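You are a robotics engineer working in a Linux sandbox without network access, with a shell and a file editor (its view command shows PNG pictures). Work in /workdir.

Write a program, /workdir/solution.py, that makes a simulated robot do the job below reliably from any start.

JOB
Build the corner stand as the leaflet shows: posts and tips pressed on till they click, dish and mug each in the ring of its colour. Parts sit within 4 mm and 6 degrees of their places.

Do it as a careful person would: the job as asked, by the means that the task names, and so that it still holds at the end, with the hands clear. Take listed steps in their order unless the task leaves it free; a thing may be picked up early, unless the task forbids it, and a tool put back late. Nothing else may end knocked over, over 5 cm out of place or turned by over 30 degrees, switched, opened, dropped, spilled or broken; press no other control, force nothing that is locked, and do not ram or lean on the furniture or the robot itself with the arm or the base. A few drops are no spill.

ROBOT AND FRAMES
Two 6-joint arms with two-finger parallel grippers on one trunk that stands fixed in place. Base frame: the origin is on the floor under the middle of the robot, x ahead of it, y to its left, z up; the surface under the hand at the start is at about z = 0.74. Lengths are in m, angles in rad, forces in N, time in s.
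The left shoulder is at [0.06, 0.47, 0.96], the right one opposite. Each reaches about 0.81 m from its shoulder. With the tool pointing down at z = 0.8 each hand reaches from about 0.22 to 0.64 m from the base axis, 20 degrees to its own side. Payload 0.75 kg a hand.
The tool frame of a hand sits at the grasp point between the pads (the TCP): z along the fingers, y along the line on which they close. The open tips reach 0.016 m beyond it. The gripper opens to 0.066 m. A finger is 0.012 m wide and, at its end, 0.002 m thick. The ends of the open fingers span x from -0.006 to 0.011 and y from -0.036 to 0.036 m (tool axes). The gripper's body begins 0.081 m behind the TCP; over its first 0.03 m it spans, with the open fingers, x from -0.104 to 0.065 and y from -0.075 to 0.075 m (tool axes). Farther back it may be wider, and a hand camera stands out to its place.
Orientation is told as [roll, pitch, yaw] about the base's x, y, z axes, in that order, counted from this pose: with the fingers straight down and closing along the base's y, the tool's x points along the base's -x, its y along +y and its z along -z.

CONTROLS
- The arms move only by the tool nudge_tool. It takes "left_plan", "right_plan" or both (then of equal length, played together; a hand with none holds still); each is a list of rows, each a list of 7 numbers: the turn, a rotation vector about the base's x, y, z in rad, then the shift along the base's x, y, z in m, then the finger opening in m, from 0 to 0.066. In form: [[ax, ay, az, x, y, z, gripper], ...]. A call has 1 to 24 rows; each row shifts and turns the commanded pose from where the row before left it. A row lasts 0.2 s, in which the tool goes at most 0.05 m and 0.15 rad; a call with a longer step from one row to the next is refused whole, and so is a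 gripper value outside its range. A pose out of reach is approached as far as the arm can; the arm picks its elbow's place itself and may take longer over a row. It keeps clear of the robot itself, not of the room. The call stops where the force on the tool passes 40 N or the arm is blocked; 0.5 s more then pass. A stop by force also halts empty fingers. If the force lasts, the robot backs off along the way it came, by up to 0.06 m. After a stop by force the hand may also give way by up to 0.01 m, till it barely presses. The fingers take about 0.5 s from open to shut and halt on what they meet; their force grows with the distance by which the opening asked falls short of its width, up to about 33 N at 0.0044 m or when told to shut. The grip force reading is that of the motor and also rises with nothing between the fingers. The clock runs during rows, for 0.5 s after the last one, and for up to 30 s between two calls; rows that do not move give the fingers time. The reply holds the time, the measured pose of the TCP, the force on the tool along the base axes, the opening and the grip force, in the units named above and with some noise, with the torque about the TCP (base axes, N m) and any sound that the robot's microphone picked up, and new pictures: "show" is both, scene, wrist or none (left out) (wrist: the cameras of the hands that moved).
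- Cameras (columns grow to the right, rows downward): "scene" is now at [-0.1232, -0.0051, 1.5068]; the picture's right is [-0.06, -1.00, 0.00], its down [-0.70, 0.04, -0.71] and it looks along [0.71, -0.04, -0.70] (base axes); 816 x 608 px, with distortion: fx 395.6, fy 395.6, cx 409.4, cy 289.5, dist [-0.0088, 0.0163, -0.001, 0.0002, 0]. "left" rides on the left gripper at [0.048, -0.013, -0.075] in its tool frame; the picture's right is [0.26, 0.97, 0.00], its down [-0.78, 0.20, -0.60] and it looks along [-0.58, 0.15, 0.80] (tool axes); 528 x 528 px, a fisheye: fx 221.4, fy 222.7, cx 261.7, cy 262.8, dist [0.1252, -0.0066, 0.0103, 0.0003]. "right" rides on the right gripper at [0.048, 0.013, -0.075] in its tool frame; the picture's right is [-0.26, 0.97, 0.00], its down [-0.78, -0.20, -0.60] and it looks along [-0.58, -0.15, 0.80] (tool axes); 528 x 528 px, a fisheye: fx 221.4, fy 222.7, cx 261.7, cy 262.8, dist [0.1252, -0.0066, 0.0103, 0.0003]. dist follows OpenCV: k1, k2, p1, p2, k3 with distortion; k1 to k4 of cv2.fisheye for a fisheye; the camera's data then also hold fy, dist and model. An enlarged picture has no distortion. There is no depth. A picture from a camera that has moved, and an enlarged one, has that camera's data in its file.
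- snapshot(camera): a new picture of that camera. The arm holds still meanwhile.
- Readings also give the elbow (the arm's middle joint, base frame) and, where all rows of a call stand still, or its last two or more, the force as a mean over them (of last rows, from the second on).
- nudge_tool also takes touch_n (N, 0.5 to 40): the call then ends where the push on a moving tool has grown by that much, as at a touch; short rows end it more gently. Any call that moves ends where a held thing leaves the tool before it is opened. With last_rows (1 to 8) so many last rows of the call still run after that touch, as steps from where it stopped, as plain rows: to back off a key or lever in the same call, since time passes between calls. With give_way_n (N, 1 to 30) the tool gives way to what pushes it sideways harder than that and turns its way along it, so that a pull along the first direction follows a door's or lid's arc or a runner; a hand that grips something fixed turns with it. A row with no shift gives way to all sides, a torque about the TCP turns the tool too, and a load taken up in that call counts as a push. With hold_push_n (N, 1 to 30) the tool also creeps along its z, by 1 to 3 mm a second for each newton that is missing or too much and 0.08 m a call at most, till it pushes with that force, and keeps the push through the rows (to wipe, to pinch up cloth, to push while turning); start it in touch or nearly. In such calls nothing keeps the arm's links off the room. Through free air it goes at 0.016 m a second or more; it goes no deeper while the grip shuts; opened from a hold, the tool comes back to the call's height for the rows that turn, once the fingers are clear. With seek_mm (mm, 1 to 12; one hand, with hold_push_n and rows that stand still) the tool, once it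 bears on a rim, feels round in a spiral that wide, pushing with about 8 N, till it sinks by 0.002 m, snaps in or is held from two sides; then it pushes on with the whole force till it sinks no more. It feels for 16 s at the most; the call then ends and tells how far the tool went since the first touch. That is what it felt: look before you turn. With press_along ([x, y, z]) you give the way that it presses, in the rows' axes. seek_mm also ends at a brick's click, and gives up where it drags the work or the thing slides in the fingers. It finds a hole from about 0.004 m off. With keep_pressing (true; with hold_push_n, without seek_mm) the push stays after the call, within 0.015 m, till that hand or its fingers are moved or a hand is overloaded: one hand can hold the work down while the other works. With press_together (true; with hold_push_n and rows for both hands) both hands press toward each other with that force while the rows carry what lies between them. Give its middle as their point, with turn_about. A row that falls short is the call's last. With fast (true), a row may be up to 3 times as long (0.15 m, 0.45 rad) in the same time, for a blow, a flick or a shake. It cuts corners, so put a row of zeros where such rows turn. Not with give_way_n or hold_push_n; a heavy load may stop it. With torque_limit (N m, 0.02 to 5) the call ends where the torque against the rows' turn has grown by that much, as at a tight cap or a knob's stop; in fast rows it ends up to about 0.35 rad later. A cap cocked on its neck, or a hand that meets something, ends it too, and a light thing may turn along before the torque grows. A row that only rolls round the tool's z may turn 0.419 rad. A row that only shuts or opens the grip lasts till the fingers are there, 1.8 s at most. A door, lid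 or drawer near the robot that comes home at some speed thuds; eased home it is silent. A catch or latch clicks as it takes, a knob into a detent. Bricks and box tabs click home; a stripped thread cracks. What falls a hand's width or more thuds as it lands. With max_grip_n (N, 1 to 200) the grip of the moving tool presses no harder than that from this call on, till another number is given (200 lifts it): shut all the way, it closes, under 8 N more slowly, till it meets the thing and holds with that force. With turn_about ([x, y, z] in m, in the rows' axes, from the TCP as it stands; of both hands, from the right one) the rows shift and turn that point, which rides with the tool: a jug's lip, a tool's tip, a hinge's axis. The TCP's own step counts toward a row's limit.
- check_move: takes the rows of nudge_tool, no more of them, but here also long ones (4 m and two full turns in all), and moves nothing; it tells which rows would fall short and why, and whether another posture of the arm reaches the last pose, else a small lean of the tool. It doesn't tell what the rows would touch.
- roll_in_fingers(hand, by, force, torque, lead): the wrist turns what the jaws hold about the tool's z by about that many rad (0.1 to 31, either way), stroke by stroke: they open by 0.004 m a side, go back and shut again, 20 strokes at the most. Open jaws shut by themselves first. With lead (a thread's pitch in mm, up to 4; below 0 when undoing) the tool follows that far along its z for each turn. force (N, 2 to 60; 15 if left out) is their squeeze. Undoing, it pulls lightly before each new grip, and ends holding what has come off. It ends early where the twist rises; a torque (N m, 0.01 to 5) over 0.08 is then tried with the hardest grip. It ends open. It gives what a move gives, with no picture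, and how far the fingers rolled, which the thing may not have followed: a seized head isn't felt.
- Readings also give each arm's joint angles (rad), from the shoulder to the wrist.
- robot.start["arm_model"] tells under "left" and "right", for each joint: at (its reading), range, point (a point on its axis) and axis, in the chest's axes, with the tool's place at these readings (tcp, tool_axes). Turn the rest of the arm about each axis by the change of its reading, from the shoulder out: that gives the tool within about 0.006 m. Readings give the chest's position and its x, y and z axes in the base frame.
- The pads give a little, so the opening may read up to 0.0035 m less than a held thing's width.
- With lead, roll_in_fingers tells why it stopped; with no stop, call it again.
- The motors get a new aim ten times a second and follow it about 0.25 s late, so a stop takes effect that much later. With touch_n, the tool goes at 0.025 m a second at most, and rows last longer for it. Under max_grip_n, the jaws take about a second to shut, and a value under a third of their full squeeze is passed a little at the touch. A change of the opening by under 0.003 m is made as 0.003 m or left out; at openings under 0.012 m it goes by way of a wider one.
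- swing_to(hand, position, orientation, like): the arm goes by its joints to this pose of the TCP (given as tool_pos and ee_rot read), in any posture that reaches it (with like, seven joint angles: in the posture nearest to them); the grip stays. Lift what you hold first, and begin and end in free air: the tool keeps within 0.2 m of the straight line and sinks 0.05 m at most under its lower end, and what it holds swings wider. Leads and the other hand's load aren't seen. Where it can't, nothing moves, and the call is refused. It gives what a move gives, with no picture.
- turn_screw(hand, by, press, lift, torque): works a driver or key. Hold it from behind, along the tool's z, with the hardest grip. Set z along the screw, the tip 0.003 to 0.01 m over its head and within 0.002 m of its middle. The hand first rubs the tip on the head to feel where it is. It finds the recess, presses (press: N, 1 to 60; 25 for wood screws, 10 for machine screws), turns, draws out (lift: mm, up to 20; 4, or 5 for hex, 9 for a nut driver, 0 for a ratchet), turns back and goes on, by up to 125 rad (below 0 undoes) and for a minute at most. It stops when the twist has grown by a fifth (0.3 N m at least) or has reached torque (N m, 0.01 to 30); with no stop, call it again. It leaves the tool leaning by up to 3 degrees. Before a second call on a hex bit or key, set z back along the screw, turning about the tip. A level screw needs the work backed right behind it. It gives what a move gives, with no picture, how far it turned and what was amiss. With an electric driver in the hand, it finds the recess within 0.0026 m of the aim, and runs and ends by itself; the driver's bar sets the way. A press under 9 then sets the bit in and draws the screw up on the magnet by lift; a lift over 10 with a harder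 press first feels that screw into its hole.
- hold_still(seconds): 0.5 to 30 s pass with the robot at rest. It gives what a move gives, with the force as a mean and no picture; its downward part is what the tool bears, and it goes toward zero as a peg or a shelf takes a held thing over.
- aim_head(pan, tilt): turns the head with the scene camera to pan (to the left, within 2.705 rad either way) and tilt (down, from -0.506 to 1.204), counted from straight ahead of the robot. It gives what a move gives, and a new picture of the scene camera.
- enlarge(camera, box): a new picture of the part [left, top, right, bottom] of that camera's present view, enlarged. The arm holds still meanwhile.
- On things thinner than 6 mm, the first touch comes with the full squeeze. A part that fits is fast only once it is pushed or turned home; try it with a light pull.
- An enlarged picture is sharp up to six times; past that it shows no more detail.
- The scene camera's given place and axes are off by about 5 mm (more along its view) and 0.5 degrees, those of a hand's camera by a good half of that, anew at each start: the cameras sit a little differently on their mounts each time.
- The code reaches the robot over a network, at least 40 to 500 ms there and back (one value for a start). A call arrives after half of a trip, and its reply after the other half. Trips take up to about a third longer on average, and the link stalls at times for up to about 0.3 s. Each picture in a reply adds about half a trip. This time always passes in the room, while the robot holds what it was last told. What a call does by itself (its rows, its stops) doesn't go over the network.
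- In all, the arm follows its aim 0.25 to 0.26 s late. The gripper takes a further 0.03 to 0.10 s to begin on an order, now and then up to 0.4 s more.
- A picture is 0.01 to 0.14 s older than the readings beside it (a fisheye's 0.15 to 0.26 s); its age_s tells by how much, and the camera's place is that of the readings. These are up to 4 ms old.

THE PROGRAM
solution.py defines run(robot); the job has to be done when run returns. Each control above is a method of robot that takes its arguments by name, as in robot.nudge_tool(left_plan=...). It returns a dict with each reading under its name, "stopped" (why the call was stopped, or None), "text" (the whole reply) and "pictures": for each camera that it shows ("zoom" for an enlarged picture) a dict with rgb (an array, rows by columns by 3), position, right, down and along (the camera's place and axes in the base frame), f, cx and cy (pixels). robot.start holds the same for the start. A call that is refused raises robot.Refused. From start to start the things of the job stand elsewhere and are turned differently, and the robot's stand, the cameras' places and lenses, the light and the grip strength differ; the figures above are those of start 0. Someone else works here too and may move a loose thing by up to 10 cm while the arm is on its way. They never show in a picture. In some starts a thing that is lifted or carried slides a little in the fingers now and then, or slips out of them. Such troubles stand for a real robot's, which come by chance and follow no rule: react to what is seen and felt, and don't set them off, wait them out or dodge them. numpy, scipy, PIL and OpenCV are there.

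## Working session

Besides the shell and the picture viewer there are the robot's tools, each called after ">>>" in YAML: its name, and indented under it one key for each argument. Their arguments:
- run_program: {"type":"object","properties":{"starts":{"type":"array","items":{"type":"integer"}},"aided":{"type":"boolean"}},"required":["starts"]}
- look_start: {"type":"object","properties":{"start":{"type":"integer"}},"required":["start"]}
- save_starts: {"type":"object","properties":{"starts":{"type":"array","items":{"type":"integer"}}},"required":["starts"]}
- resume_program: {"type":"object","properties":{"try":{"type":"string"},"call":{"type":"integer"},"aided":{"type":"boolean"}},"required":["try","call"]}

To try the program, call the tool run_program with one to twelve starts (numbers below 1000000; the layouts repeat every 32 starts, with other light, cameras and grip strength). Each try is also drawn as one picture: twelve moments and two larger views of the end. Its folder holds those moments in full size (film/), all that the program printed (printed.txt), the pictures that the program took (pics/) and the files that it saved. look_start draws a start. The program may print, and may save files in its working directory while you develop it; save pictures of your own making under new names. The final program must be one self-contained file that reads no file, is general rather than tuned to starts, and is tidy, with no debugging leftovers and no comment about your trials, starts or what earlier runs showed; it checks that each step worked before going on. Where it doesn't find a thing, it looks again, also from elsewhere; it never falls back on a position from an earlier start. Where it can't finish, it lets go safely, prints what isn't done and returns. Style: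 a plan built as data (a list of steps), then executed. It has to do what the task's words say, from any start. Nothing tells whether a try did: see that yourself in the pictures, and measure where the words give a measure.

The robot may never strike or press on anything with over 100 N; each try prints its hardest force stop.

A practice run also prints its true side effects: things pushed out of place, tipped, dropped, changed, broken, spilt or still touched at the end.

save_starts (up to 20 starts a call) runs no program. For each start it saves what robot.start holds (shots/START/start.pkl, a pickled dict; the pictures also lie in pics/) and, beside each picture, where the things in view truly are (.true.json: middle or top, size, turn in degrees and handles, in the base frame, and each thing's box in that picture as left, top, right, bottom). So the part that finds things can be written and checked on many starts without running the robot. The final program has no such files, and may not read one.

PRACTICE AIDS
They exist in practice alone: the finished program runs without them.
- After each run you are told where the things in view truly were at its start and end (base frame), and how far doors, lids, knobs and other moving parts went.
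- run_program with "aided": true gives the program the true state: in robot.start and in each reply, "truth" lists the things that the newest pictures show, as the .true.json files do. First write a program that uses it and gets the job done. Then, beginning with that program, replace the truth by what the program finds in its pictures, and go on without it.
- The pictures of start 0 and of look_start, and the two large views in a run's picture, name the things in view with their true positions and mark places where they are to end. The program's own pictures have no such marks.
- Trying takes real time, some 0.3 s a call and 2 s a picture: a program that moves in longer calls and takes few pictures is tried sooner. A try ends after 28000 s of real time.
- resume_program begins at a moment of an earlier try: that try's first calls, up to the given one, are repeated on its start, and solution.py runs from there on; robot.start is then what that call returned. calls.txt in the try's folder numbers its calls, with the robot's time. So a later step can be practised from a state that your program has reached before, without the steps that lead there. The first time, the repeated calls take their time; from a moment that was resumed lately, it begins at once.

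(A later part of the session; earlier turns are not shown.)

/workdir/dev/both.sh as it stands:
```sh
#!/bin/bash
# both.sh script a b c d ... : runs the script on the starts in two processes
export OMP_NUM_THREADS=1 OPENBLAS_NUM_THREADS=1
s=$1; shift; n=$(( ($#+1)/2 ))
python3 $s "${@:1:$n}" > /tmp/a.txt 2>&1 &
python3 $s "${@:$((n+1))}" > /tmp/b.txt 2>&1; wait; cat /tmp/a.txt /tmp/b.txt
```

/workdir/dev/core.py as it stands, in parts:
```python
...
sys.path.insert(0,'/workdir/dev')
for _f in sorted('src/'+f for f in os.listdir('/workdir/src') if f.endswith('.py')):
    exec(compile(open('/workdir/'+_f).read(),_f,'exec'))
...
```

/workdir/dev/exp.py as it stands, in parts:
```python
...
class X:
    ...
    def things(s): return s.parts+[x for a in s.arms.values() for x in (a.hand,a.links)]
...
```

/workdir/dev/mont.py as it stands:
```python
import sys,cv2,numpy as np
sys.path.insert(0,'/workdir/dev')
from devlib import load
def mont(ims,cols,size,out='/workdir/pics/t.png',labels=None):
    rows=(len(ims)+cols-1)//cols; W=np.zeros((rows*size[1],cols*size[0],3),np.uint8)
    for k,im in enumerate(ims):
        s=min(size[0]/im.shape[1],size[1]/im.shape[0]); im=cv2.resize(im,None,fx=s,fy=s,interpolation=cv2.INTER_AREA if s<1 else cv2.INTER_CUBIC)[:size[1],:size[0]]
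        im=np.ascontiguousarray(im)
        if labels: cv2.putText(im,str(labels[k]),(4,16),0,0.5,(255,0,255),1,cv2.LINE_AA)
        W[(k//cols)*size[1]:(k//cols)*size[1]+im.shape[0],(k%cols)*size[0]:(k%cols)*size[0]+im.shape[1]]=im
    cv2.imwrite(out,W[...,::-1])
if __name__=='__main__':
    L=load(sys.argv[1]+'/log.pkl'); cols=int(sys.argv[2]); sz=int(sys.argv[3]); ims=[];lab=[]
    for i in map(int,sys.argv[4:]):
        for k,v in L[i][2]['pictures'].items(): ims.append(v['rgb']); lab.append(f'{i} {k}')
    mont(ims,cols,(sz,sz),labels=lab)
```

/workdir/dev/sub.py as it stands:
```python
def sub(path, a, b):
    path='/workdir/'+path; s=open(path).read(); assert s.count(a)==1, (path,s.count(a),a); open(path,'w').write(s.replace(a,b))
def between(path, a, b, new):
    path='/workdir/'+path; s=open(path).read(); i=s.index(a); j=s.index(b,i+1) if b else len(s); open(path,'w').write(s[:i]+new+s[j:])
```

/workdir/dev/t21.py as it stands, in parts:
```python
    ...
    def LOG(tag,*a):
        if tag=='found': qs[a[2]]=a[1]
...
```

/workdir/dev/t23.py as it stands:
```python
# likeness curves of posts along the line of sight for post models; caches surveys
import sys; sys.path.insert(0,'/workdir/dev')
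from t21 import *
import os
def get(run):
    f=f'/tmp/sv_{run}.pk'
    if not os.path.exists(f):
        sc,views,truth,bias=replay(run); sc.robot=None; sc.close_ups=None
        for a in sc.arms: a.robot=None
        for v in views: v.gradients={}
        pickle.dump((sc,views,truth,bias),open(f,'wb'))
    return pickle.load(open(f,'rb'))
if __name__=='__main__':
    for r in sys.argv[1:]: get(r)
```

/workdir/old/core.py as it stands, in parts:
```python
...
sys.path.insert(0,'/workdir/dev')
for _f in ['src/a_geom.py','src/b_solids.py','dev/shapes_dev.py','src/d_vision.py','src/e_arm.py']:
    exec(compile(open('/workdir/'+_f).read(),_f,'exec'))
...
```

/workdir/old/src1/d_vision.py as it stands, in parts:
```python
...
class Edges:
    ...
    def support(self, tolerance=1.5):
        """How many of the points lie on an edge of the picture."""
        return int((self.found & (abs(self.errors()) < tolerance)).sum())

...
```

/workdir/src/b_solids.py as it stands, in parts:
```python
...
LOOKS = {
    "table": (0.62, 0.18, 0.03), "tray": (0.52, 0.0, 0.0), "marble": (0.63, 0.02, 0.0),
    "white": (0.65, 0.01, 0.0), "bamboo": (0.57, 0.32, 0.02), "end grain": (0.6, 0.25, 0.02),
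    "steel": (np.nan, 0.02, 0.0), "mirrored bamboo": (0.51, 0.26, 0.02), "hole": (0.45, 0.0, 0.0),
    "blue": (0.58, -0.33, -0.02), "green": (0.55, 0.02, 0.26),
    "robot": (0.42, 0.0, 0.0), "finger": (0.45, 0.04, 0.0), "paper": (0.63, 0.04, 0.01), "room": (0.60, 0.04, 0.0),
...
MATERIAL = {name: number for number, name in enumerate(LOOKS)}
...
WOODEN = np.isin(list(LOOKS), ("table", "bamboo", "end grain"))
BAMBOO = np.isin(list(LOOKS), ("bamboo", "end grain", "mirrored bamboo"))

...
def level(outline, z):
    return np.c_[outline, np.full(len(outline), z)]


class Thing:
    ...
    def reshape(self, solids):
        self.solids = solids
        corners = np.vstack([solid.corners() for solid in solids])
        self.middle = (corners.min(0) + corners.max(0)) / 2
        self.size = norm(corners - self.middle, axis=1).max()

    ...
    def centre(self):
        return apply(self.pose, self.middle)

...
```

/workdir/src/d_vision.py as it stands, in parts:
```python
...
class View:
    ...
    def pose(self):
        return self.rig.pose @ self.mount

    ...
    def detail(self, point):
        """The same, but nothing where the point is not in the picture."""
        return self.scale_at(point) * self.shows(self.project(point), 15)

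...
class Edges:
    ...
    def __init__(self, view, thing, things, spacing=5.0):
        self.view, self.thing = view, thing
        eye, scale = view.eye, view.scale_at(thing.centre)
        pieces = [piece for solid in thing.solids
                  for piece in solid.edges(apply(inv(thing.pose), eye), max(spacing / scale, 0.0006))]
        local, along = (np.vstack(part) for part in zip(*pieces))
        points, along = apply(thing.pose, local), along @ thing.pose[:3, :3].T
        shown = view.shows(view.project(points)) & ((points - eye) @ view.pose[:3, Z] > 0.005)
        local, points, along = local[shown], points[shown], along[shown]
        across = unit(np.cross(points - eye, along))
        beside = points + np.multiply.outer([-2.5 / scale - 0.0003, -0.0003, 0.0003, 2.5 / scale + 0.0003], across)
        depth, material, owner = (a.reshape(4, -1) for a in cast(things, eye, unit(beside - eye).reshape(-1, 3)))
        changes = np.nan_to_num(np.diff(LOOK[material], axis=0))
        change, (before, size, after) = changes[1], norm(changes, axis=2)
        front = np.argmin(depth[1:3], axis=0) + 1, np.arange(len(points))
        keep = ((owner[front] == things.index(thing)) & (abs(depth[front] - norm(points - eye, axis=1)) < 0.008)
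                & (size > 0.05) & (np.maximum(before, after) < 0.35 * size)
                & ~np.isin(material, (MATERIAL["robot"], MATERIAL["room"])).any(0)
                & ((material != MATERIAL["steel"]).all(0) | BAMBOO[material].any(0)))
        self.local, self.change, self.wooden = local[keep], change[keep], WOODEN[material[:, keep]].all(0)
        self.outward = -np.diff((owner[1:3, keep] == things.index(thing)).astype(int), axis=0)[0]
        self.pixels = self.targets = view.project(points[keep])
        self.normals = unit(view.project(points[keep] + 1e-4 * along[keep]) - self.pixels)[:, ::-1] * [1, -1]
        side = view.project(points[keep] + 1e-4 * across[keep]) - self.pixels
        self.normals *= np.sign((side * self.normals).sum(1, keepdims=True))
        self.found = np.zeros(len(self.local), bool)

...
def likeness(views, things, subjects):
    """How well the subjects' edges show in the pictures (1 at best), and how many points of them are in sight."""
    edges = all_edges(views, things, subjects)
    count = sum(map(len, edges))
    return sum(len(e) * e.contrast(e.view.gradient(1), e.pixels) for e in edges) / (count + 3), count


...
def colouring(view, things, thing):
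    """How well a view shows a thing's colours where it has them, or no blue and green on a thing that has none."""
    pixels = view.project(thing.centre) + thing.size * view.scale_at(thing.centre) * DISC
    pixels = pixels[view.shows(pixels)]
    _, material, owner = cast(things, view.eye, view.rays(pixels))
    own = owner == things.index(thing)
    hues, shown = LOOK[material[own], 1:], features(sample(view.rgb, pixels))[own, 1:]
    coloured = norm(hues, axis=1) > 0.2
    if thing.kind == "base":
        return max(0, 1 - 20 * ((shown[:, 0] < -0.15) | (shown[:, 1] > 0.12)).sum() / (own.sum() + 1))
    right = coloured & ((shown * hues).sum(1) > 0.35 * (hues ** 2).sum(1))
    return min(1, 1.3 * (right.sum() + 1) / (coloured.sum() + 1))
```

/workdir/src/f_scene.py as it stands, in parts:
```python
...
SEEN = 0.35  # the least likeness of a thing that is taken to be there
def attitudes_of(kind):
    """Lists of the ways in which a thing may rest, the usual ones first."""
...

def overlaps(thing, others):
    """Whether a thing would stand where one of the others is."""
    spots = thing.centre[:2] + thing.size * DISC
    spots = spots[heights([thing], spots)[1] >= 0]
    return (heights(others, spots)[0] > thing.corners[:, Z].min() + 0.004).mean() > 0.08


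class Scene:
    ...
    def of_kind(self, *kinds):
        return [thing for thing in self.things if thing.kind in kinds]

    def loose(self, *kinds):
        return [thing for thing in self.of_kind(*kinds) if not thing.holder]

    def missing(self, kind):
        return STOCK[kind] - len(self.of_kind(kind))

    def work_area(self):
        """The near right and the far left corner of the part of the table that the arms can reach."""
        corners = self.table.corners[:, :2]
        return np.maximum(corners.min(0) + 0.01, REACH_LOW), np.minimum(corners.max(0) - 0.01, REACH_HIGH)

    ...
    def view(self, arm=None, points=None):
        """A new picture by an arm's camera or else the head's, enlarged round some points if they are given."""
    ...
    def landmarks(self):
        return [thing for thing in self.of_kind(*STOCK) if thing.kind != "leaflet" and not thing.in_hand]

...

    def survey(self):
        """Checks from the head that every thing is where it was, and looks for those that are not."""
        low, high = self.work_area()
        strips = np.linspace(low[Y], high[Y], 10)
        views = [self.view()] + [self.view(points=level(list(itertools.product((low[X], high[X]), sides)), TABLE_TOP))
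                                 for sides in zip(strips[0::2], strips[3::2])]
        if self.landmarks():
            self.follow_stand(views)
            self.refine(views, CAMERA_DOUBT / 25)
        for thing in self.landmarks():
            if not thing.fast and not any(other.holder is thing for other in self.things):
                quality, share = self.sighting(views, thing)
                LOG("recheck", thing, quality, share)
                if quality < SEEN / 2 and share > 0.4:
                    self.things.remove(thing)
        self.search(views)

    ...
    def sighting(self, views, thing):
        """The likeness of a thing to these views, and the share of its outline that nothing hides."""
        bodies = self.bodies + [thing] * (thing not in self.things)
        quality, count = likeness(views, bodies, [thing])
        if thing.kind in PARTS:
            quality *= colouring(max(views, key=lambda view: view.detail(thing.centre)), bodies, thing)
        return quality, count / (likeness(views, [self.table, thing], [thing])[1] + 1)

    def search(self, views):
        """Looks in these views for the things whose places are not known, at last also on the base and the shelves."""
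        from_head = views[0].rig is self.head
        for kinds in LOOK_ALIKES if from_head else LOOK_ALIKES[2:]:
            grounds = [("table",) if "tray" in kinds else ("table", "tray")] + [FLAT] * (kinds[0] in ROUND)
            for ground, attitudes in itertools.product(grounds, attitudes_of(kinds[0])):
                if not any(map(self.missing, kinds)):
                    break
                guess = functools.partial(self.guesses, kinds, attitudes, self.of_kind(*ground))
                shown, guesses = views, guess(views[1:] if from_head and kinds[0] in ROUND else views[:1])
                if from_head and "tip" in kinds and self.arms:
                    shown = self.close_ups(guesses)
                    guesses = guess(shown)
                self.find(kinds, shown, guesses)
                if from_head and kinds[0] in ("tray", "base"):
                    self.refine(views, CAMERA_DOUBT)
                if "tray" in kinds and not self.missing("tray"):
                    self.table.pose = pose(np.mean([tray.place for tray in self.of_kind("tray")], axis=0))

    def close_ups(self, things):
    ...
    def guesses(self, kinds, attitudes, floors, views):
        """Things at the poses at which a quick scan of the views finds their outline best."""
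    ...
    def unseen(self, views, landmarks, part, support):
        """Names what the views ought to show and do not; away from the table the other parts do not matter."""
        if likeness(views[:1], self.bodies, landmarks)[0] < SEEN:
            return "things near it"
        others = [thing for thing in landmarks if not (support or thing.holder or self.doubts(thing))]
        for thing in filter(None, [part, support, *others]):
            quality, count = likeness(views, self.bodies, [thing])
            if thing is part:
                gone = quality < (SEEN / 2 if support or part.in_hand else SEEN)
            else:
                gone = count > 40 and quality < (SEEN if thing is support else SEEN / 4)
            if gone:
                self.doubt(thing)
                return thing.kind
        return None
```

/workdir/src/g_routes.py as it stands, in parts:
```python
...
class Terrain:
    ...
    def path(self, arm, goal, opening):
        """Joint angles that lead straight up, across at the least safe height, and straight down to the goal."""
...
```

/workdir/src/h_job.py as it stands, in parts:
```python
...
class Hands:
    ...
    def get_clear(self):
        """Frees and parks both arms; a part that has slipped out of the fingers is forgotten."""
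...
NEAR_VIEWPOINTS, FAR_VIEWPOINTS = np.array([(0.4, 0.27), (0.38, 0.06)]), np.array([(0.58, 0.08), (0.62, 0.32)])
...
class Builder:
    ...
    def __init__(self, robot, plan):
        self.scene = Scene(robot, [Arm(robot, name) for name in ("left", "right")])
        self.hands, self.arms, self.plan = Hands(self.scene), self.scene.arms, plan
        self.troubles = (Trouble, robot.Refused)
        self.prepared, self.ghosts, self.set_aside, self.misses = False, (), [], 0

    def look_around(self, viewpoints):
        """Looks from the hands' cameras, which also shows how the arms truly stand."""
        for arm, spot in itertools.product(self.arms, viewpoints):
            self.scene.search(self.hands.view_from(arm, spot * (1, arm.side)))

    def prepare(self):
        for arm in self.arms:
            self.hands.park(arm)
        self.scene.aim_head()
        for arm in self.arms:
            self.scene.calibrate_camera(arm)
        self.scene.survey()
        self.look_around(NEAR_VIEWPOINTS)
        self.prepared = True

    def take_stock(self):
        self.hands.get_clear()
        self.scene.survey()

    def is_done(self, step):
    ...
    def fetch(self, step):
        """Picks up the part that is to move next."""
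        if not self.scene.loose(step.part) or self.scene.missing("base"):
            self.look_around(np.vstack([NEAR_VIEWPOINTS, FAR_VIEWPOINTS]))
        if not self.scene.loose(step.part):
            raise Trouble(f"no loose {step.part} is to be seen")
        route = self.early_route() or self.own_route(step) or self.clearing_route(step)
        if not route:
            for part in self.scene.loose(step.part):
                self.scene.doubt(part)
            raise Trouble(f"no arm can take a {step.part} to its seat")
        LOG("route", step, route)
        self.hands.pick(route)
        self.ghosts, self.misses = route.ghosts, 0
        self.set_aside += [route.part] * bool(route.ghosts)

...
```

View /workdir/pics/t.png

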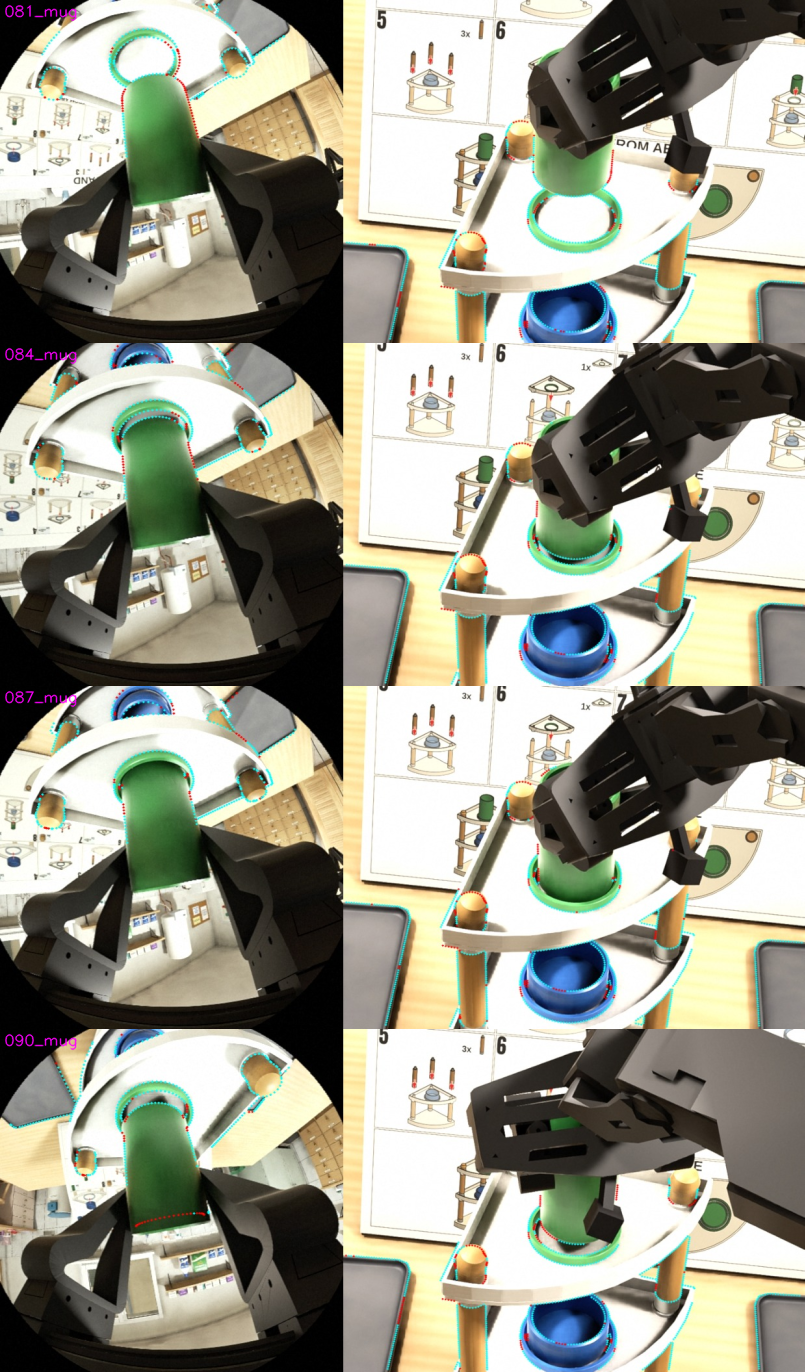

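```bash
cd /workdir && python3 - <<'E'
import sys; sys.path.insert(0,'dev')
from sub import *
sub('src/b_solids.py','''BAMBOO = np.isin(list(LOOKS), ("bamboo", "end grain", "mirrored bamboo"))''','''# Materials whose look varies, and the only ones against which their edges can be relied on.
FICKLE = {"robot": (), "room": ("blue", "green"), "steel": ("bamboo", "end grain", "mirrored bamboo")}''')
sub('src/d_vision.py','''                & (size > 0.05) & (np.maximum(before, after) < 0.35 * size)
                & ~np.isin(material, (MATERIAL["robot"], MATERIAL["room"])).any(0)
                & ((material != MATERIAL["steel"]).all(0) | BAMBOO[material].any(0)))
''','''                & (size > 0.05) & (np.maximum(before, after) < 0.35 * size))
        for fickle, foils in FICKLE.items():
            keep &= (material != MATERIAL[fickle]).all(0) | np.isin(material, [MATERIAL[foil] for foil in foils]).any(0)
''')
sub('src/d_vision.py','''    """How well a view shows a thing's colours where it has them, or no blue and green on a thing that has none."""''','''    """How well a view shows a thing's colours; the base must not show a shelf's ring, nor a tray the table's wood."""''')
sub('src/d_vision.py','''    right = coloured &''','''    if thing.kind == "tray":
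        return min(1, 1.4 - 2 * (shown[:, 0] > 0.1).sum() / (own.sum() + 1))
    right = coloured &''')
sub('src/f_scene.py','''        if thing.kind in PARTS:
            quality *= colouring(max(views, key=lambda view: view.detail(thing.centre)), bodies, thing)
''','''        quality *= colouring(max(views, key=lambda view: view.detail(thing.centre)), bodies, thing)
''')
sub('src/d_vision.py','''        return min(1, 1.4 - 2 * (shown[:, 0] > 0.1).sum() / (own.sum() + 1))''','''        return np.clip(1.4 - 2 * (shown[:, 0] > 0.1).sum() / (own.sum() + 1), 0, 1)''')
between('src/f_scene.py','    def survey(self):','        if self.landmarks():','''    def survey(self, zoom=1):
        """Checks from the head that every thing is where it was, and looks for those that are not."""
        tiles = itertools.product(*map(overlapping, *self.work_area(), (zoom, 4 * zoom)))
        views = [self.view(), *[self.view(points=level(list(itertools.product(*tile)), TABLE_TOP)) for tile in tiles]]
''')
sub('src/f_scene.py','''def overlaps(thing, others):''','''def overlapping(low, high, count):
    """Some spans that overlap and together reach from low to high."""
    marks = np.linspace(low, high, 2 * count + 2)
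    return zip(marks[0::2], marks[3::2])


def overlaps(thing, others):''')
sub('src/f_scene.py','''                if "tray" in kinds and not self.missing("tray"):
                    self.table.pose = pose(np.mean([tray.place for tray in self.of_kind("tray")], axis=0))
''','''                if "tray" in kinds:
                    self.settle_trays()

    def settle_trays(self):
        """Places the table by the trays, and forgets the parts that were taken to rest lower than a tray's floor."""
        trays = self.of_kind("tray")
        if not self.missing("tray"):
            self.table.pose = pose(np.mean([tray.place for tray in trays], axis=0))
        for part in self.loose(*PARTS):
            if self.is_free(part) and overlaps(part, trays):
                self.things.remove(part)

    def is_free(self, thing):
        """Whether a thing is not clicked fast and carries nothing."""
        return not thing.fast and not any(other.holder is thing for other in self.things)
''')
sub('src/f_scene.py','''        for thing in self.landmarks():
            if not thing.fast and not any(other.holder is thing for other in self.things):
                quality, share = self.sighting(views, thing)
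                LOG("recheck", thing, quality, share)
                if quality < SEEN / 2 and share > 0.4:
                    self.things.remove(thing)
''','''        for thing in filter(self.is_free, self.landmarks()):
            quality, share = self.sighting(views, thing)
            LOG("recheck", thing, quality, share)
            if quality < SEEN / 2 and share > 0.4:
                self.things.remove(thing)
''')
sub('src/f_scene.py','''        if likeness(views[:1], self.bodies, landmarks)[0] < SEEN:
            return "things near it"
''','''        quality, count = likeness(views[:1], self.bodies, [thing for thing in landmarks
                                                           if not support or thing.root is support.root])
        if quality < SEEN and (count > 40 or not support):
            return "things near it"
''')
sub('src/h_job.py','''        self.scene.survey()
        self.look_around(NEAR_VIEWPOINTS)
''','''        self.scene.survey()
        if any(map(self.scene.missing, STOCK)):
            self.scene.survey(zoom=2)
        self.look_around(NEAR_VIEWPOINTS)
''')
sub('src/h_job.py','''        if not self.scene.loose(step.part) or self.scene.missing("base"):
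            self.look_around(np.vstack([NEAR_VIEWPOINTS, FAR_VIEWPOINTS]))
''','''        for look_again in (lambda: self.take_stock(zoom=2), lambda: self.look_around(NEAR_VIEWPOINTS),
                           lambda: self.look_around(FAR_VIEWPOINTS)):
            if not self.scene.loose(step.part) or self.scene.missing("base"):
                look_again()
''')
sub('src/h_job.py','''    def take_stock(self):
        self.hands.get_clear()
        self.scene.survey()
''','''    def take_stock(self, zoom=1):
        self.hands.get_clear()
        self.scene.survey(zoom)
''')
sub('src/h_job.py','''self.troubles = (Trouble, robot.Refused)''','''self.troubles = (Trouble, robot.Refused, np.linalg.LinAlgError)''')
E
dev/both.sh dev/t21.py 025_start2 025_start3 025_start7 025_start10 025_start13 025_start15 025_start31 025_start4
```

```text
025_start2 46s tray 0.75 0.67 | leaf 0.77 | base 0.89 | mug  0.87(-2,2) | soap 0.75(-4,0) | post 0.88 0.83 0.81 0.78 0.77 0.72 | mug 0.74(4,-1) | dish 0.83 | tip 0.84 0.79 0.68 
025_start3 47s tray 0.85 0.56(-2,3) | leaf 0.85 | mug  0.91(-5,1) | base 0.91 | soap 0.86(-5,-0) | post 0.78 0.87 0.77 0.77 0.70 0.80 | mug 0.76 | dish 0.81 | tip 0.86 0.83 0.81(0,-3) 
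025_start7 33s tray 0.84(3,2) 0.68(1,5) | leaf 0.84 | base 0.91(0,3) | mug  0.68(-0,5) | soap 0.63(-2,4) | post 0.91 0.85 0.79 0.78 0.76 0.73 | mug 0.74(4,1) | dish 0.80 | tip 0.72 0.68 MISSING ['tip']
025_start10 39s tray 0.77(4,4) 0.75 | leaf 0.81 | soap 0.98(1,3) | mug  0.93(2,2) | base 0.85 | post 0.89 0.86 0.80 0.83 0.77 0.82 | mug 0.84 | dish 0.83 | tip 0.84 0.84 0.80 
025_start13 35s tray 0.76(-4,2) 0.71 | leaf 0.95 | soap 0.99(-4,-0) | mug  0.94(-5,1) | base 0.75 | post 0.86 0.81 0.76 0.72 0.75 0.68 | mug 0.92 | dish 0.76 | tip 0.81 0.76 0.72 
025_start15 40s tray 0.43 0.40(-1,2) | leaf 0.77 | soap 0.95(-1,2) | mug  0.80 | base 0.71 | post 0.79 0.75 0.80 0.72 0.70 0.69 | mug 0.89 | dish 0.85 | tip 0.79 0.79 0.69 
025_start31 38s tray 0.79 0.68(-2,3) | leaf 0.83 | soap 0.98(-2,2) | mug  0.97(-3,2) | base 0.87 | post 0.84 0.81 0.75 0.82 0.74 0.76 | mug 0.77 | dish 0.82 | tip 0.91 0.88 0.51 
025_start4 42s tray 0.75 0.44(1,3) | leaf 0.66 | soap 0.95(-3,1) | base 0.89 | mug  0.80(-3,0) | post 0.80 0.89 0.72 0.80 0.67 0.68 | mug 0.91 | dish 0.79 | tip 0.88 0.86 0.79 
```

```bash
cd /workdir
cat > /tmp/c.py <<'E'
import sys; sys.path.insert(0,'/workdir/dev')
from t23 import *
for run in sys.argv[1:]:
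    sc,views,truth,bias=get(run); sc.things=[t for t in sc.things if t.kind!='tip']
    for t in sc.things: t.reshape(SHAPES[t.kind])
    G=sc.guesses(('tip',),attitudes_of('tip')[0],sc.of_kind('table','tray'),views[1:])
    T=[u for u in truth if u.kind=='tip']; seen=[]; s=''
    for g in G:
        if any(norm(g.centre-c)<.012 for c in seen): continue
        seen.append(g.centre); d=min(norm((g.centre-u.centre)[:2]-bias) for u in T); s+=' T' if d<.01 else ' (%.2f,%.2f)'%tuple(g.centre[:2])
    print(run,s,flush=True)
E
dev/both.sh /tmp/c.py 025_start2 025_start3 025_start7 025_start10 025_start13 025_start15 025_start31 025_start4
```

```text
025_start2  T T T (0.26,-0.35) (0.26,0.21) (0.26,0.23) (0.26,0.20) (0.56,-0.13) (0.39,0.11) (0.27,0.11) (0.56,0.10)
025_start3  T T T (0.46,0.05) (0.48,0.05) (0.44,0.05) (0.59,0.34) (0.35,0.16) (0.56,0.34) (0.27,0.49)
025_start7  T T (0.27,0.28) T (0.45,0.16) (0.74,-0.22) (0.28,-0.30) (0.43,0.16) (0.32,-0.09) (0.41,0.16)
025_start10  T T (0.42,-0.07) T (0.39,-0.06) (0.46,-0.07) (0.44,-0.07) (0.59,0.22) (0.28,0.39)
025_start13  T T T (0.27,0.28) (0.39,-0.10) (0.31,0.14) (0.35,0.15) (0.28,-0.11) (0.48,-0.10) (0.33,0.14)
025_start15  T T T (0.31,0.27) (0.37,-0.09) (0.31,0.29) (0.37,-0.11) (0.59,0.15) (0.35,-0.09) (0.49,-0.10) (0.33,-0.10) (0.62,0.15)
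025_start31  T T T (0.46,-0.04) (0.62,-0.12) (0.62,0.24) (0.42,-0.03) (0.41,-0.05) (0.40,-0.04) (0.55,0.22)
025_start4  T T T (0.29,0.05) (0.48,0.05) (0.40,0.15) (0.59,0.31) (0.45,0.05) (0.50,0.05) (0.51,0.05)
```

```bash
cd /workdir && python3 - <<'E'
import sys; sys.path.insert(0,'dev')
from sub import *
sub('dev/core.py',"for _f in sorted('src/'+f for f in os.listdir('/workdir/src') if f.endswith('.py')):","_S=os.environ.get('SRC','src')\nfor _f in sorted(_S+'/'+f for f in os.listdir('/workdir/'+_S) if f.endswith('.py')):")
E
export OMP_NUM_THREADS=1 OPENBLAS_NUM_THREADS=1
(SRC=old/v7 timeout 570 python3 dev/t17.py 025_start3 025_start7 025_start10 025_start15 > /tmp/old.txt 2>&1 &) ; timeout 570 python3 dev/t17.py 025_start3 025_start7 025_start10 025_start15 > /tmp/new.txt 2>&1; sleep 5; echo OLD; cat /tmp/old.txt; echo NEW; cat /tmp/new.txt
```

```text
OLD
025_start3 {'post': [0.6, 0.2, 0.5, 1.2, 4.4, 0.8], 'dish': [0.2], 'mug': [0.8, 0.9], 'tip': [1.7, 1.7, 0.7]}
025_start7 {'post': [1.1, 0.6, 1.9, 0.9, 0.9, 0.7], 'dish': [0.3], 'mug': [1.9, 0.5], 'tip': [0.3, 2.0, 0.1]}
025_start10 {'post': [0.6, 0.5, 4.8, 0.5, 1.6, 0.7], 'dish': [0.6], 'mug': [0.1, 2.4], 'tip': [1.7, 1.2, 1.3]}
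025_start15 {'post': [1.4, 0.7, 1.0, 1.7, 2.1, 0.6], 'dish': [0.2], 'mug': [0.2, 3.3], 'tip': [1.5, 3.9, 3.0]}
NEW
025_start3 {'post': [0.5, 0.3, 0.4, 1.2, 3.1, 0.8], 'dish': [0.2], 'mug': [0.7, 0.9], 'tip': [1.9, 2.3, 0.6]}
025_start7 {'post': [1.2, 0.7, 1.6, 0.5, 0.9, 0.8], 'dish': [0.5], 'mug': [1.8, 0.8], 'tip': [0.7, 2.1, 0.1]}
025_start10 {'post': [0.5, 0.6, 1.5, 0.6, 1.7, 0.6], 'dish': [0.7], 'mug': [0.0, 1.3], 'tip': [2.1, 1.1, 1.4]}
025_start15 {'post': [1.4, 0.6, 1.1, 0.8, 1.7, 0.6], 'dish': [0.4], 'mug': [0.4, 2.5], 'tip': [1.6, 1.8, 1.7]}
```

>>> run_program:
  starts: [2,13,31,4,6,8,11,12,14,16,17,19]
  aided: true

```text
start 2: the program did not end by itself; ended at 16 s after 11 calls; force stops 0; side effects: none; picture: runs/026_start2/film.png
truly, at the start (base frame, m): marble stand base middle [0.45, -0.008, 0.756], turned -94.0 degrees; soap shelf middle [0.341, 0.199, 0.759], turned -89.0 degrees; mug shelf middle [0.511, 0.202, 0.758], turned -89.0 degrees; round soap dish middle [0.545, -0.271, 0.757], turned -134.0 degrees; tooth mug middle [0.66, -0.342, 0.777], turned -160.0 degrees; bamboo post middle [0.462, -0.224, 0.792], turned -93.0 degrees; bamboo post middle [0.46, -0.279, 0.792], turned -93.0 degrees; bamboo post middle [0.457, -0.334, 0.792], turned -93.0 degrees; bamboo post middle [0.398, -0.221, 0.792], turned -93.0 degrees; bamboo post middle [0.395, -0.276, 0.792], turned -93.0 degrees; bamboo post middle [0.393, -0.331, 0.792], turned -93.0 degrees; post tip middle [0.395, -0.154, 0.749], turned -8.0 degrees; post tip middle [0.569, -0.139, 0.751], turned -107.0 degrees; post tip middle [0.288, -0.327, 0.756], turned 43.0 degrees; black post tray middle [0.425, -0.277, 0.747], turned -93.0 degrees; black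 shelf tray middle [0.426, 0.201, 0.745], turned -89.0 degrees
truly, at the end (base frame, m): marble stand base middle [0.45, -0.008, 0.756], turned -94.0 degrees; soap shelf middle [0.341, 0.199, 0.759], turned -89.0 degrees; mug shelf middle [0.511, 0.202, 0.758], turned -89.0 degrees; round soap dish middle [0.545, -0.271, 0.757], turned -134.0 degrees; tooth mug middle [0.66, -0.342, 0.777], turned -160.0 degrees; bamboo post middle [0.462, -0.224, 0.792], turned -93.0 degrees; bamboo post middle [0.46, -0.279, 0.792], turned -93.0 degrees; bamboo post middle [0.457, -0.334, 0.792], turned -93.0 degrees; bamboo post middle [0.398, -0.221, 0.792], turned -93.0 degrees; bamboo post middle [0.395, -0.276, 0.792], turned -93.0 degrees; bamboo post middle [0.393, -0.331, 0.792], turned -93.0 degrees; post tip middle [0.395, -0.154, 0.749], turned -8.0 degrees; post tip middle [0.569, -0.139, 0.751], turned -107.0 degrees; post tip middle [0.288, -0.327, 0.756], turned 43.0 degrees; black post tray middle [0.425, -0.277, 0.747], turned -93.0 degrees

start 13: the simulator could not run this start; take another

start 31: the simulator could not run this start; take another

start 4: the simulator could not run this start; take another

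start 6: the program ran to its end; ended at 1075 s after 607 calls; force stops 0; side effects: none; picture: runs/026_start6/film.png
truly, at the start (base frame, m): marble stand base middle [0.442, 0.18, 0.756], turned -117.0 degrees; soap shelf middle [0.34, 0.409, 0.759], turned -89.0 degrees; mug shelf middle [0.51, 0.412, 0.758], turned -89.0 degrees; round soap dish middle [0.583, -0.021, 0.757], turned -46.0 degrees; tooth mug middle [0.528, -0.103, 0.782], turned 1.0 degrees; bamboo post middle [0.482, -0.004, 0.792], turned -90.0 degrees; bamboo post middle [0.482, -0.059, 0.792], turned -90.0 degrees; bamboo post middle [0.482, -0.114, 0.792], turned -90.0 degrees; bamboo post middle [0.417, -0.005, 0.792], turned -90.0 degrees; bamboo post middle [0.417, -0.06, 0.792], turned -90.0 degrees; bamboo post middle [0.417, -0.115, 0.792], turned -90.0 degrees; post tip middle [0.371, -0.017, 0.756], turned 21.0 degrees; post tip middle [0.356, -0.137, 0.756], turned 69.0 degrees; post tip middle [0.379, -0.074, 0.756], turned 93.0 degrees; black post tray middle [0.447, -0.059, 0.747], turned -90.0 degrees; black shelf tray middle [0.425, 0.41, 0.745], turned -89.0 degrees
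truly, at the end (base frame, m): marble stand base middle [0.442, 0.18, 0.756], turned -117.0 degrees; soap shelf middle [0.443, 0.18, 0.86], turned -117.0 degrees; mug shelf middle [0.443, 0.18, 0.96], turned -118.0 degrees; round soap dish middle [0.449, 0.183, 0.871], turned -160.0 degrees; tooth mug middle [0.451, 0.182, 0.999], turned -75.0 degrees; bamboo post middle [0.421, 0.254, 0.807], turned -177.0 degrees; bamboo post middle [0.421, 0.254, 0.909], turned 162.0 degrees; bamboo post middle [0.468, 0.107, 0.807], turned -73.0 degrees; bamboo post middle [0.468, 0.107, 0.909], turned -101.0 degrees; post tip middle [0.468, 0.108, 0.975], turned -1.0 degrees; post tip middle [0.422, 0.254, 0.977], turned 97.0 degrees; post tip middle [0.518, 0.205, 0.976], turned 103.0 degrees; black shelf tray middle [0.425, 0.41, 0.745], turned -89.0 degrees
The stand is built.

start 8: the program ran to its end; ended at 1239 s after 651 calls; force stops 0; side effects: none; picture: runs/026_start8/film.png
truly, at the start (base frame, m): marble stand base middle [0.417, 0.054, 0.756], turned -96.0 degrees; soap shelf middle [0.364, 0.27, 0.759], turned -93.0 degrees; mug shelf middle [0.534, 0.26, 0.758], turned -93.0 degrees; round soap dish middle [0.563, -0.167, 0.757], turned -90.0 degrees; tooth mug middle [0.676, -0.285, 0.777], turned -78.0 degrees; bamboo post middle [0.48, -0.155, 0.792], turned -90.0 degrees; bamboo post middle [0.48, -0.21, 0.792], turned -90.0 degrees; bamboo post middle [0.48, -0.265, 0.792], turned -90.0 degrees; bamboo post middle [0.415, -0.155, 0.792], turned -90.0 degrees; bamboo post middle [0.415, -0.21, 0.792], turned -90.0 degrees; bamboo post middle [0.415, -0.265, 0.792], turned -90.0 degrees; post tip middle [0.408, -0.091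, 0.751], turned 91.0 degrees; post tip middle [0.288, -0.154, 0.756], turned -40.0 degrees; post tip middle [0.348, -0.145, 0.756], turned -29.0 degrees; black post tray middle [0.445, -0.21, 0.747], turned -90.0 degrees; black shelf tray middle [0.449, 0.265, 0.745], turned -93.0 degrees
truly, at the end (base frame, m): marble stand base middle [0.417, 0.054, 0.756], turned -96.0 degrees; soap shelf middle [0.417, 0.054, 0.86], turned -96.0 degrees; mug shelf middle [0.418, 0.055, 0.96], turned -96.0 degrees; round soap dish middle [0.425, 0.06, 0.871], turned -100.0 degrees; tooth mug middle [0.425, 0.061, 0.999], turned -70.0 degrees; bamboo post middle [0.467, -0.004, 0.807], turned -38.0 degrees; bamboo post middle [0.37, 0.115, 0.807], turned -165.0 degrees; bamboo post middle [0.467, -0.004, 0.909], turned -133.0 degrees; bamboo post middle [0.371, 0.116, 0.909], turned 173.0 degrees; post tip middle [0.371, 0.116, 0.976], turned 40.0 degrees; post tip middle [0.479, 0.104, 0.976], turned -1.0 degrees; post tip middle [0.468, -0.004, 0.975], turned -139.0 degrees; black shelf tray middle [0.449, 0.265, 0.745], turned -93.0 degrees
Trouble: the left camera does not show the mug shelf where expected
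The stand is built.

start 11: the simulator could not run this start; take another

start 12: the program ran to its end; ended at 1393 s after 734 calls; force stops 0; side effects: none; picture: runs/026_start12/film.png
truly, at the start (base frame, m): marble stand base middle [0.456, 0.087, 0.756], turned -77.0 degrees; soap shelf middle [0.365, 0.309, 0.759], turned -94.0 degrees; mug shelf middle [0.535, 0.298, 0.758], turned -94.0 degrees; round soap dish middle [0.694, -0.228, 0.752], turned -152.0 degrees; tooth mug middle [0.539, -0.228, 0.782], turned -66.0 degrees; bamboo post middle [0.465, -0.119, 0.792], turned -88.0 degrees; bamboo post middle [0.468, -0.174, 0.792], turned -88.0 degrees; bamboo post middle [0.47, -0.229, 0.792], turned -88.0 degrees; bamboo post middle [0.4, -0.122, 0.792], turned -88.0 degrees; bamboo post middle [0.403, -0.177, 0.792], turned -88.0 degrees; bamboo post middle [0.405, -0.232, 0.792], turned -88.0 degrees; post tip middle [0.311, -0.101, 0.756], turned -52.0 degrees; post tip middle [0.507, -0.164, 0.756], turned -88.0 degrees; post tip middle [0.423, -0.046, 0.751], turned 83.0 degrees; black post tray middle [0.433, -0.175, 0.747], turned -88.0 degrees; black shelf tray middle [0.45, 0.304, 0.745], turned -94.0 degrees
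truly, at the end (base frame, m): marble stand base middle [0.456, 0.087, 0.756], turned -77.0 degrees; soap shelf middle [0.456, 0.087, 0.86], turned -77.0 degrees; mug shelf middle [0.456, 0.088, 0.96], turned -77.0 degrees; round soap dish middle [0.461, 0.095, 0.871], turned -133.0 degrees; tooth mug middle [0.459, 0.094, 0.999], turned 54.0 degrees; bamboo post middle [0.392, 0.13, 0.807], turned -147.0 degrees; bamboo post middle [0.522, 0.047, 0.807], turned -130.0 degrees; bamboo post middle [0.522, 0.047, 0.909], turned 31.0 degrees; bamboo post middle [0.392, 0.13, 0.909], turned 82.0 degrees; post tip middle [0.498, 0.155, 0.976], turned -52.0 degrees; post tip middle [0.391, 0.131, 0.977], turned 48.0 degrees; post tip middle [0.522, 0.048, 0.976], turned 34.0 degrees; black shelf tray middle [0.45, 0.304, 0.745], turned -94.0 degrees
Trouble: the left camera does not show the tip where expected
The stand is built.

start 14: the program ran to its end; ended at 1434 s after 680 calls; force stops 0; side effects: none; picture: runs/026_start14/film.png
truly, at the start (base frame, m): marble stand base middle [0.457, 0.048, 0.756], turned -96.0 degrees; soap shelf middle [0.34, 0.24, 0.759], turned -86.0 degrees; mug shelf middle [0.51, 0.251, 0.758], turned -86.0 degrees; round soap dish middle [0.563, -0.167, 0.757], turned -90.0 degrees; tooth mug middle [0.557, -0.278, 0.782], turned 93.0 degrees; bamboo post middle [0.48, -0.155, 0.792], turned -90.0 degrees; bamboo post middle [0.48, -0.21, 0.792], turned -90.0 degrees; bamboo post middle [0.48, -0.265, 0.792], turned -90.0 degrees; bamboo post middle [0.415, -0.155, 0.792], turned -90.0 degrees; bamboo post middle [0.415, -0.21, 0.792], turned -90.0 degrees; bamboo post middle [0.415, -0.265, 0.792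], turned -90.0 degrees; post tip middle [0.3, -0.244, 0.756], turned 1.0 degrees; post tip middle [0.428, -0.106, 0.751], turned 126.0 degrees; post tip middle [0.57, -0.089, 0.751], turned 134.0 degrees; black post tray middle [0.445, -0.21, 0.747], turned -90.0 degrees; black shelf tray middle [0.425, 0.246, 0.745], turned -86.0 degrees
truly, at the end (base frame, m): marble stand base middle [0.457, 0.048, 0.756], turned -95.0 degrees; soap shelf middle [0.457, 0.048, 0.86], turned -95.0 degrees; mug shelf middle [0.457, 0.049, 0.96], turned -95.0 degrees; round soap dish middle [0.464, 0.054, 0.871], turned 23.0 degrees; tooth mug middle [0.464, 0.056, 0.999], turned -152.0 degrees; bamboo post middle [0.508, -0.01, 0.807], turned -6.0 degrees; bamboo post middle [0.409, 0.109, 0.807], turned 46.0 degrees; bamboo post middle [0.508, -0.009, 0.909], turned 49.0 degrees; bamboo post middle [0.518, 0.099, 0.807], turned -8.0 degrees; bamboo post middle [0.518, 0.099, 0.909], turned 48.0 degrees; bamboo post middle [0.409, 0.109, 0.909], turned 70.0 degrees; post tip middle [0.518, 0.1, 0.977], turned -59.0 degrees; post tip middle [0.41, 0.11, 0.977], turned 94.0 degrees; post tip middle [0.509, -0.008, 0.976], turned 102.0 degrees; black shelf tray middle [0.425, 0.246, 0.745], turned -86.0 degrees
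Trouble: the right camera does not show the dish where expected
Trouble: the right camera does not show the base where expected
The stand is built.

start 16: the simulator could not run this start; take another

start 17: the simulator could not run this start; take another

start 19: the simulator could not run this start; take another
```

```bash
cd /workdir; ls -d runs/026*; for s in 2 13 31 4 11 16 17 19; do echo "-- $s"; ls runs/026_start$s 2>/dev/null | head -8 | tr '\n' ' '; echo; tail -n 3 runs/026_start$s/dev.log runs/026_start$s/printed.txt 2>/dev/null | cut -c1-200; done; df -h /workdir /tmp | cat; du -sh runs; free -m; ps aux --sort=-%mem | head -5 | cut -c1-200
```

```text
runs/026_start11
runs/026_start12
runs/026_start13
runs/026_start14
runs/026_start16
runs/026_start17
runs/026_start19
runs/026_start2
runs/026_start31
runs/026_start4
runs/026_start6
runs/026_start8
-- 2
calls.txt dev.log film film.png log.pkl pics printed.txt solution.py 
==> runs/026_start2/dev.log <==
  5   17 camera left [ 4.4  1.8 -1.4  0.1  0.  -0.2] q0.91
  6   19 camera right [ 1.1  1.3  0.3 -0.  -0.   0. ] q0.88

==> runs/026_start2/printed.txt <==
-- 13
dev.log log.pkl pics printed.txt solution.py state000.pk 
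==> runs/026_start13/dev.log <==
 11   54 found tray 0.83 [0.448 0.264 0.745] axis [-0. -0.  1.] 
 11   55 found tray 0.82 [ 0.441 -0.203  0.745] axis [ 0. -0.  1.] 
 11   67 found leaflet 0.89 [0.717 0.09  0.874] axis [ 0. -0.  1.] 

==> runs/026_start13/printed.txt <==
-- 31
dev.log log.pkl pics printed.txt solution.py state000.pk 
==> runs/026_start31/dev.log <==
 12   56 found tray 0.87 [ 0.453 -0.157  0.746] axis [ 0. -0.  1.] 
 12   57 found tray 0.71 [0.436 0.317 0.745] axis [ 0. -0.  1.] 
 12   69 found leaflet 0.85 [0.714 0.086 0.874] axis [0. 0. 1.] 

==> runs/026_start31/printed.txt <==
-- 4
dev.log log.pkl pics printed.txt solution.py state000.pk 
==> runs/026_start4/dev.log <==
 12  554 found tray 0.76 [ 0.465 -0.052  0.746] axis [-0.  0.  1.] 
 12  555 found tray 0.39 [0.336 0.486 0.746] axis [ 0. -0.  1.] 
 12  565 found leaflet 0.69 [0.717 0.193 0.874] axis [-0.  0.  1.] 

==> runs/026_start4/printed.txt <==
-- 11
dev.log log.pkl pics printed.txt solution.py state000.pk 
==> runs/026_start11/dev.log <==
  6   17 camera left [-2.5 -0.8  2.5 -0.  -0.   0. ] q0.94
  7   20 camera right [-0.1  0.1  0.8 -0.  -0.   0. ] q0.93

==> runs/026_start11/printed.txt <==
-- 16
dev.log log.pkl pics printed.txt solution.py state000.pk 
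==> runs/026_start16/dev.log <==
 12   58 found tray 0.91 [ 0.505 -0.15   0.745] axis [-0.  0.  1.] 
 12   59 found tray 0.71 [0.51  0.328 0.746] axis [ 0. -0.  1.] 
 12   70 found leaflet 0.99 [0.774 0.092 0.874] axis [ 0. -0.  1.] 

==> runs/026_start16/printed.txt <==
-- 17
dev.log log.pkl pics printed.txt solution.py state000.pk 
==> runs/026_start17/dev.log <==
 12  654 found soap shelf 0.99 [0.402 0.289 0.759] axis [-0. -0.  1.] [ 3.8 -7.9  0.5]
 12  658 found mug shelf 0.93 [0.57  0.304 0.758] axis [0. 0. 1.] [ 2.7 -9.1 -0. ]
 12  660 found base 0.85 [0.49  0.075 0.757] axis [-0. -0.  1.] [ 3.5 -8.5 -0. ]

==> runs/026_start17/printed.txt <==
-- 19
dev.log log.pkl pics printed.txt solution.py state000.pk 
==> runs/026_start19/dev.log <==
 12   62 found tray 0.93 [ 0.44  -0.075  0.745] axis [-0.  0.  1.] 
 12   63 found tray 0.86 [0.445 0.403 0.745] axis [0. 0. 1.] 
 12   77 found leaflet 0.96 [0.721 0.124 0.874] axis [-0.  0.  1.] 

==> runs/026_start19/printed.txt <==
Filesystem      Size  Used Avail Use% Mounted on
/dev/vda        252G  7.1G   75G   9% /
/dev/vda        252G  7.1G   75G   9% /
5.3G	runs
               total        used        free      shared  buff/cache   available
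Mem:            3984         375        2918          13         922        3608
Swap:              0           0           0
USER       PID %CPU %MEM    VSZ   RSS TTY      STAT START   TIME COMMAND
root         1  0.5  0.3  66236 14212 ?        S<Ll 05:34   2:32 /process_api --firecracker-init --addr 0.0.0.0:2024 --max-ws-buffer-size 32768 --block-local-connections --log-vsock-port 5002 --contro
agent    29035  0.0  0.1   7112  4228 ?        R    13:03   0:00 ps aux --sort=-%mem
agent    28986  0.0  0.0   6072  3284 ?        S    13:03   0:00 bash /dev/fd/3
```

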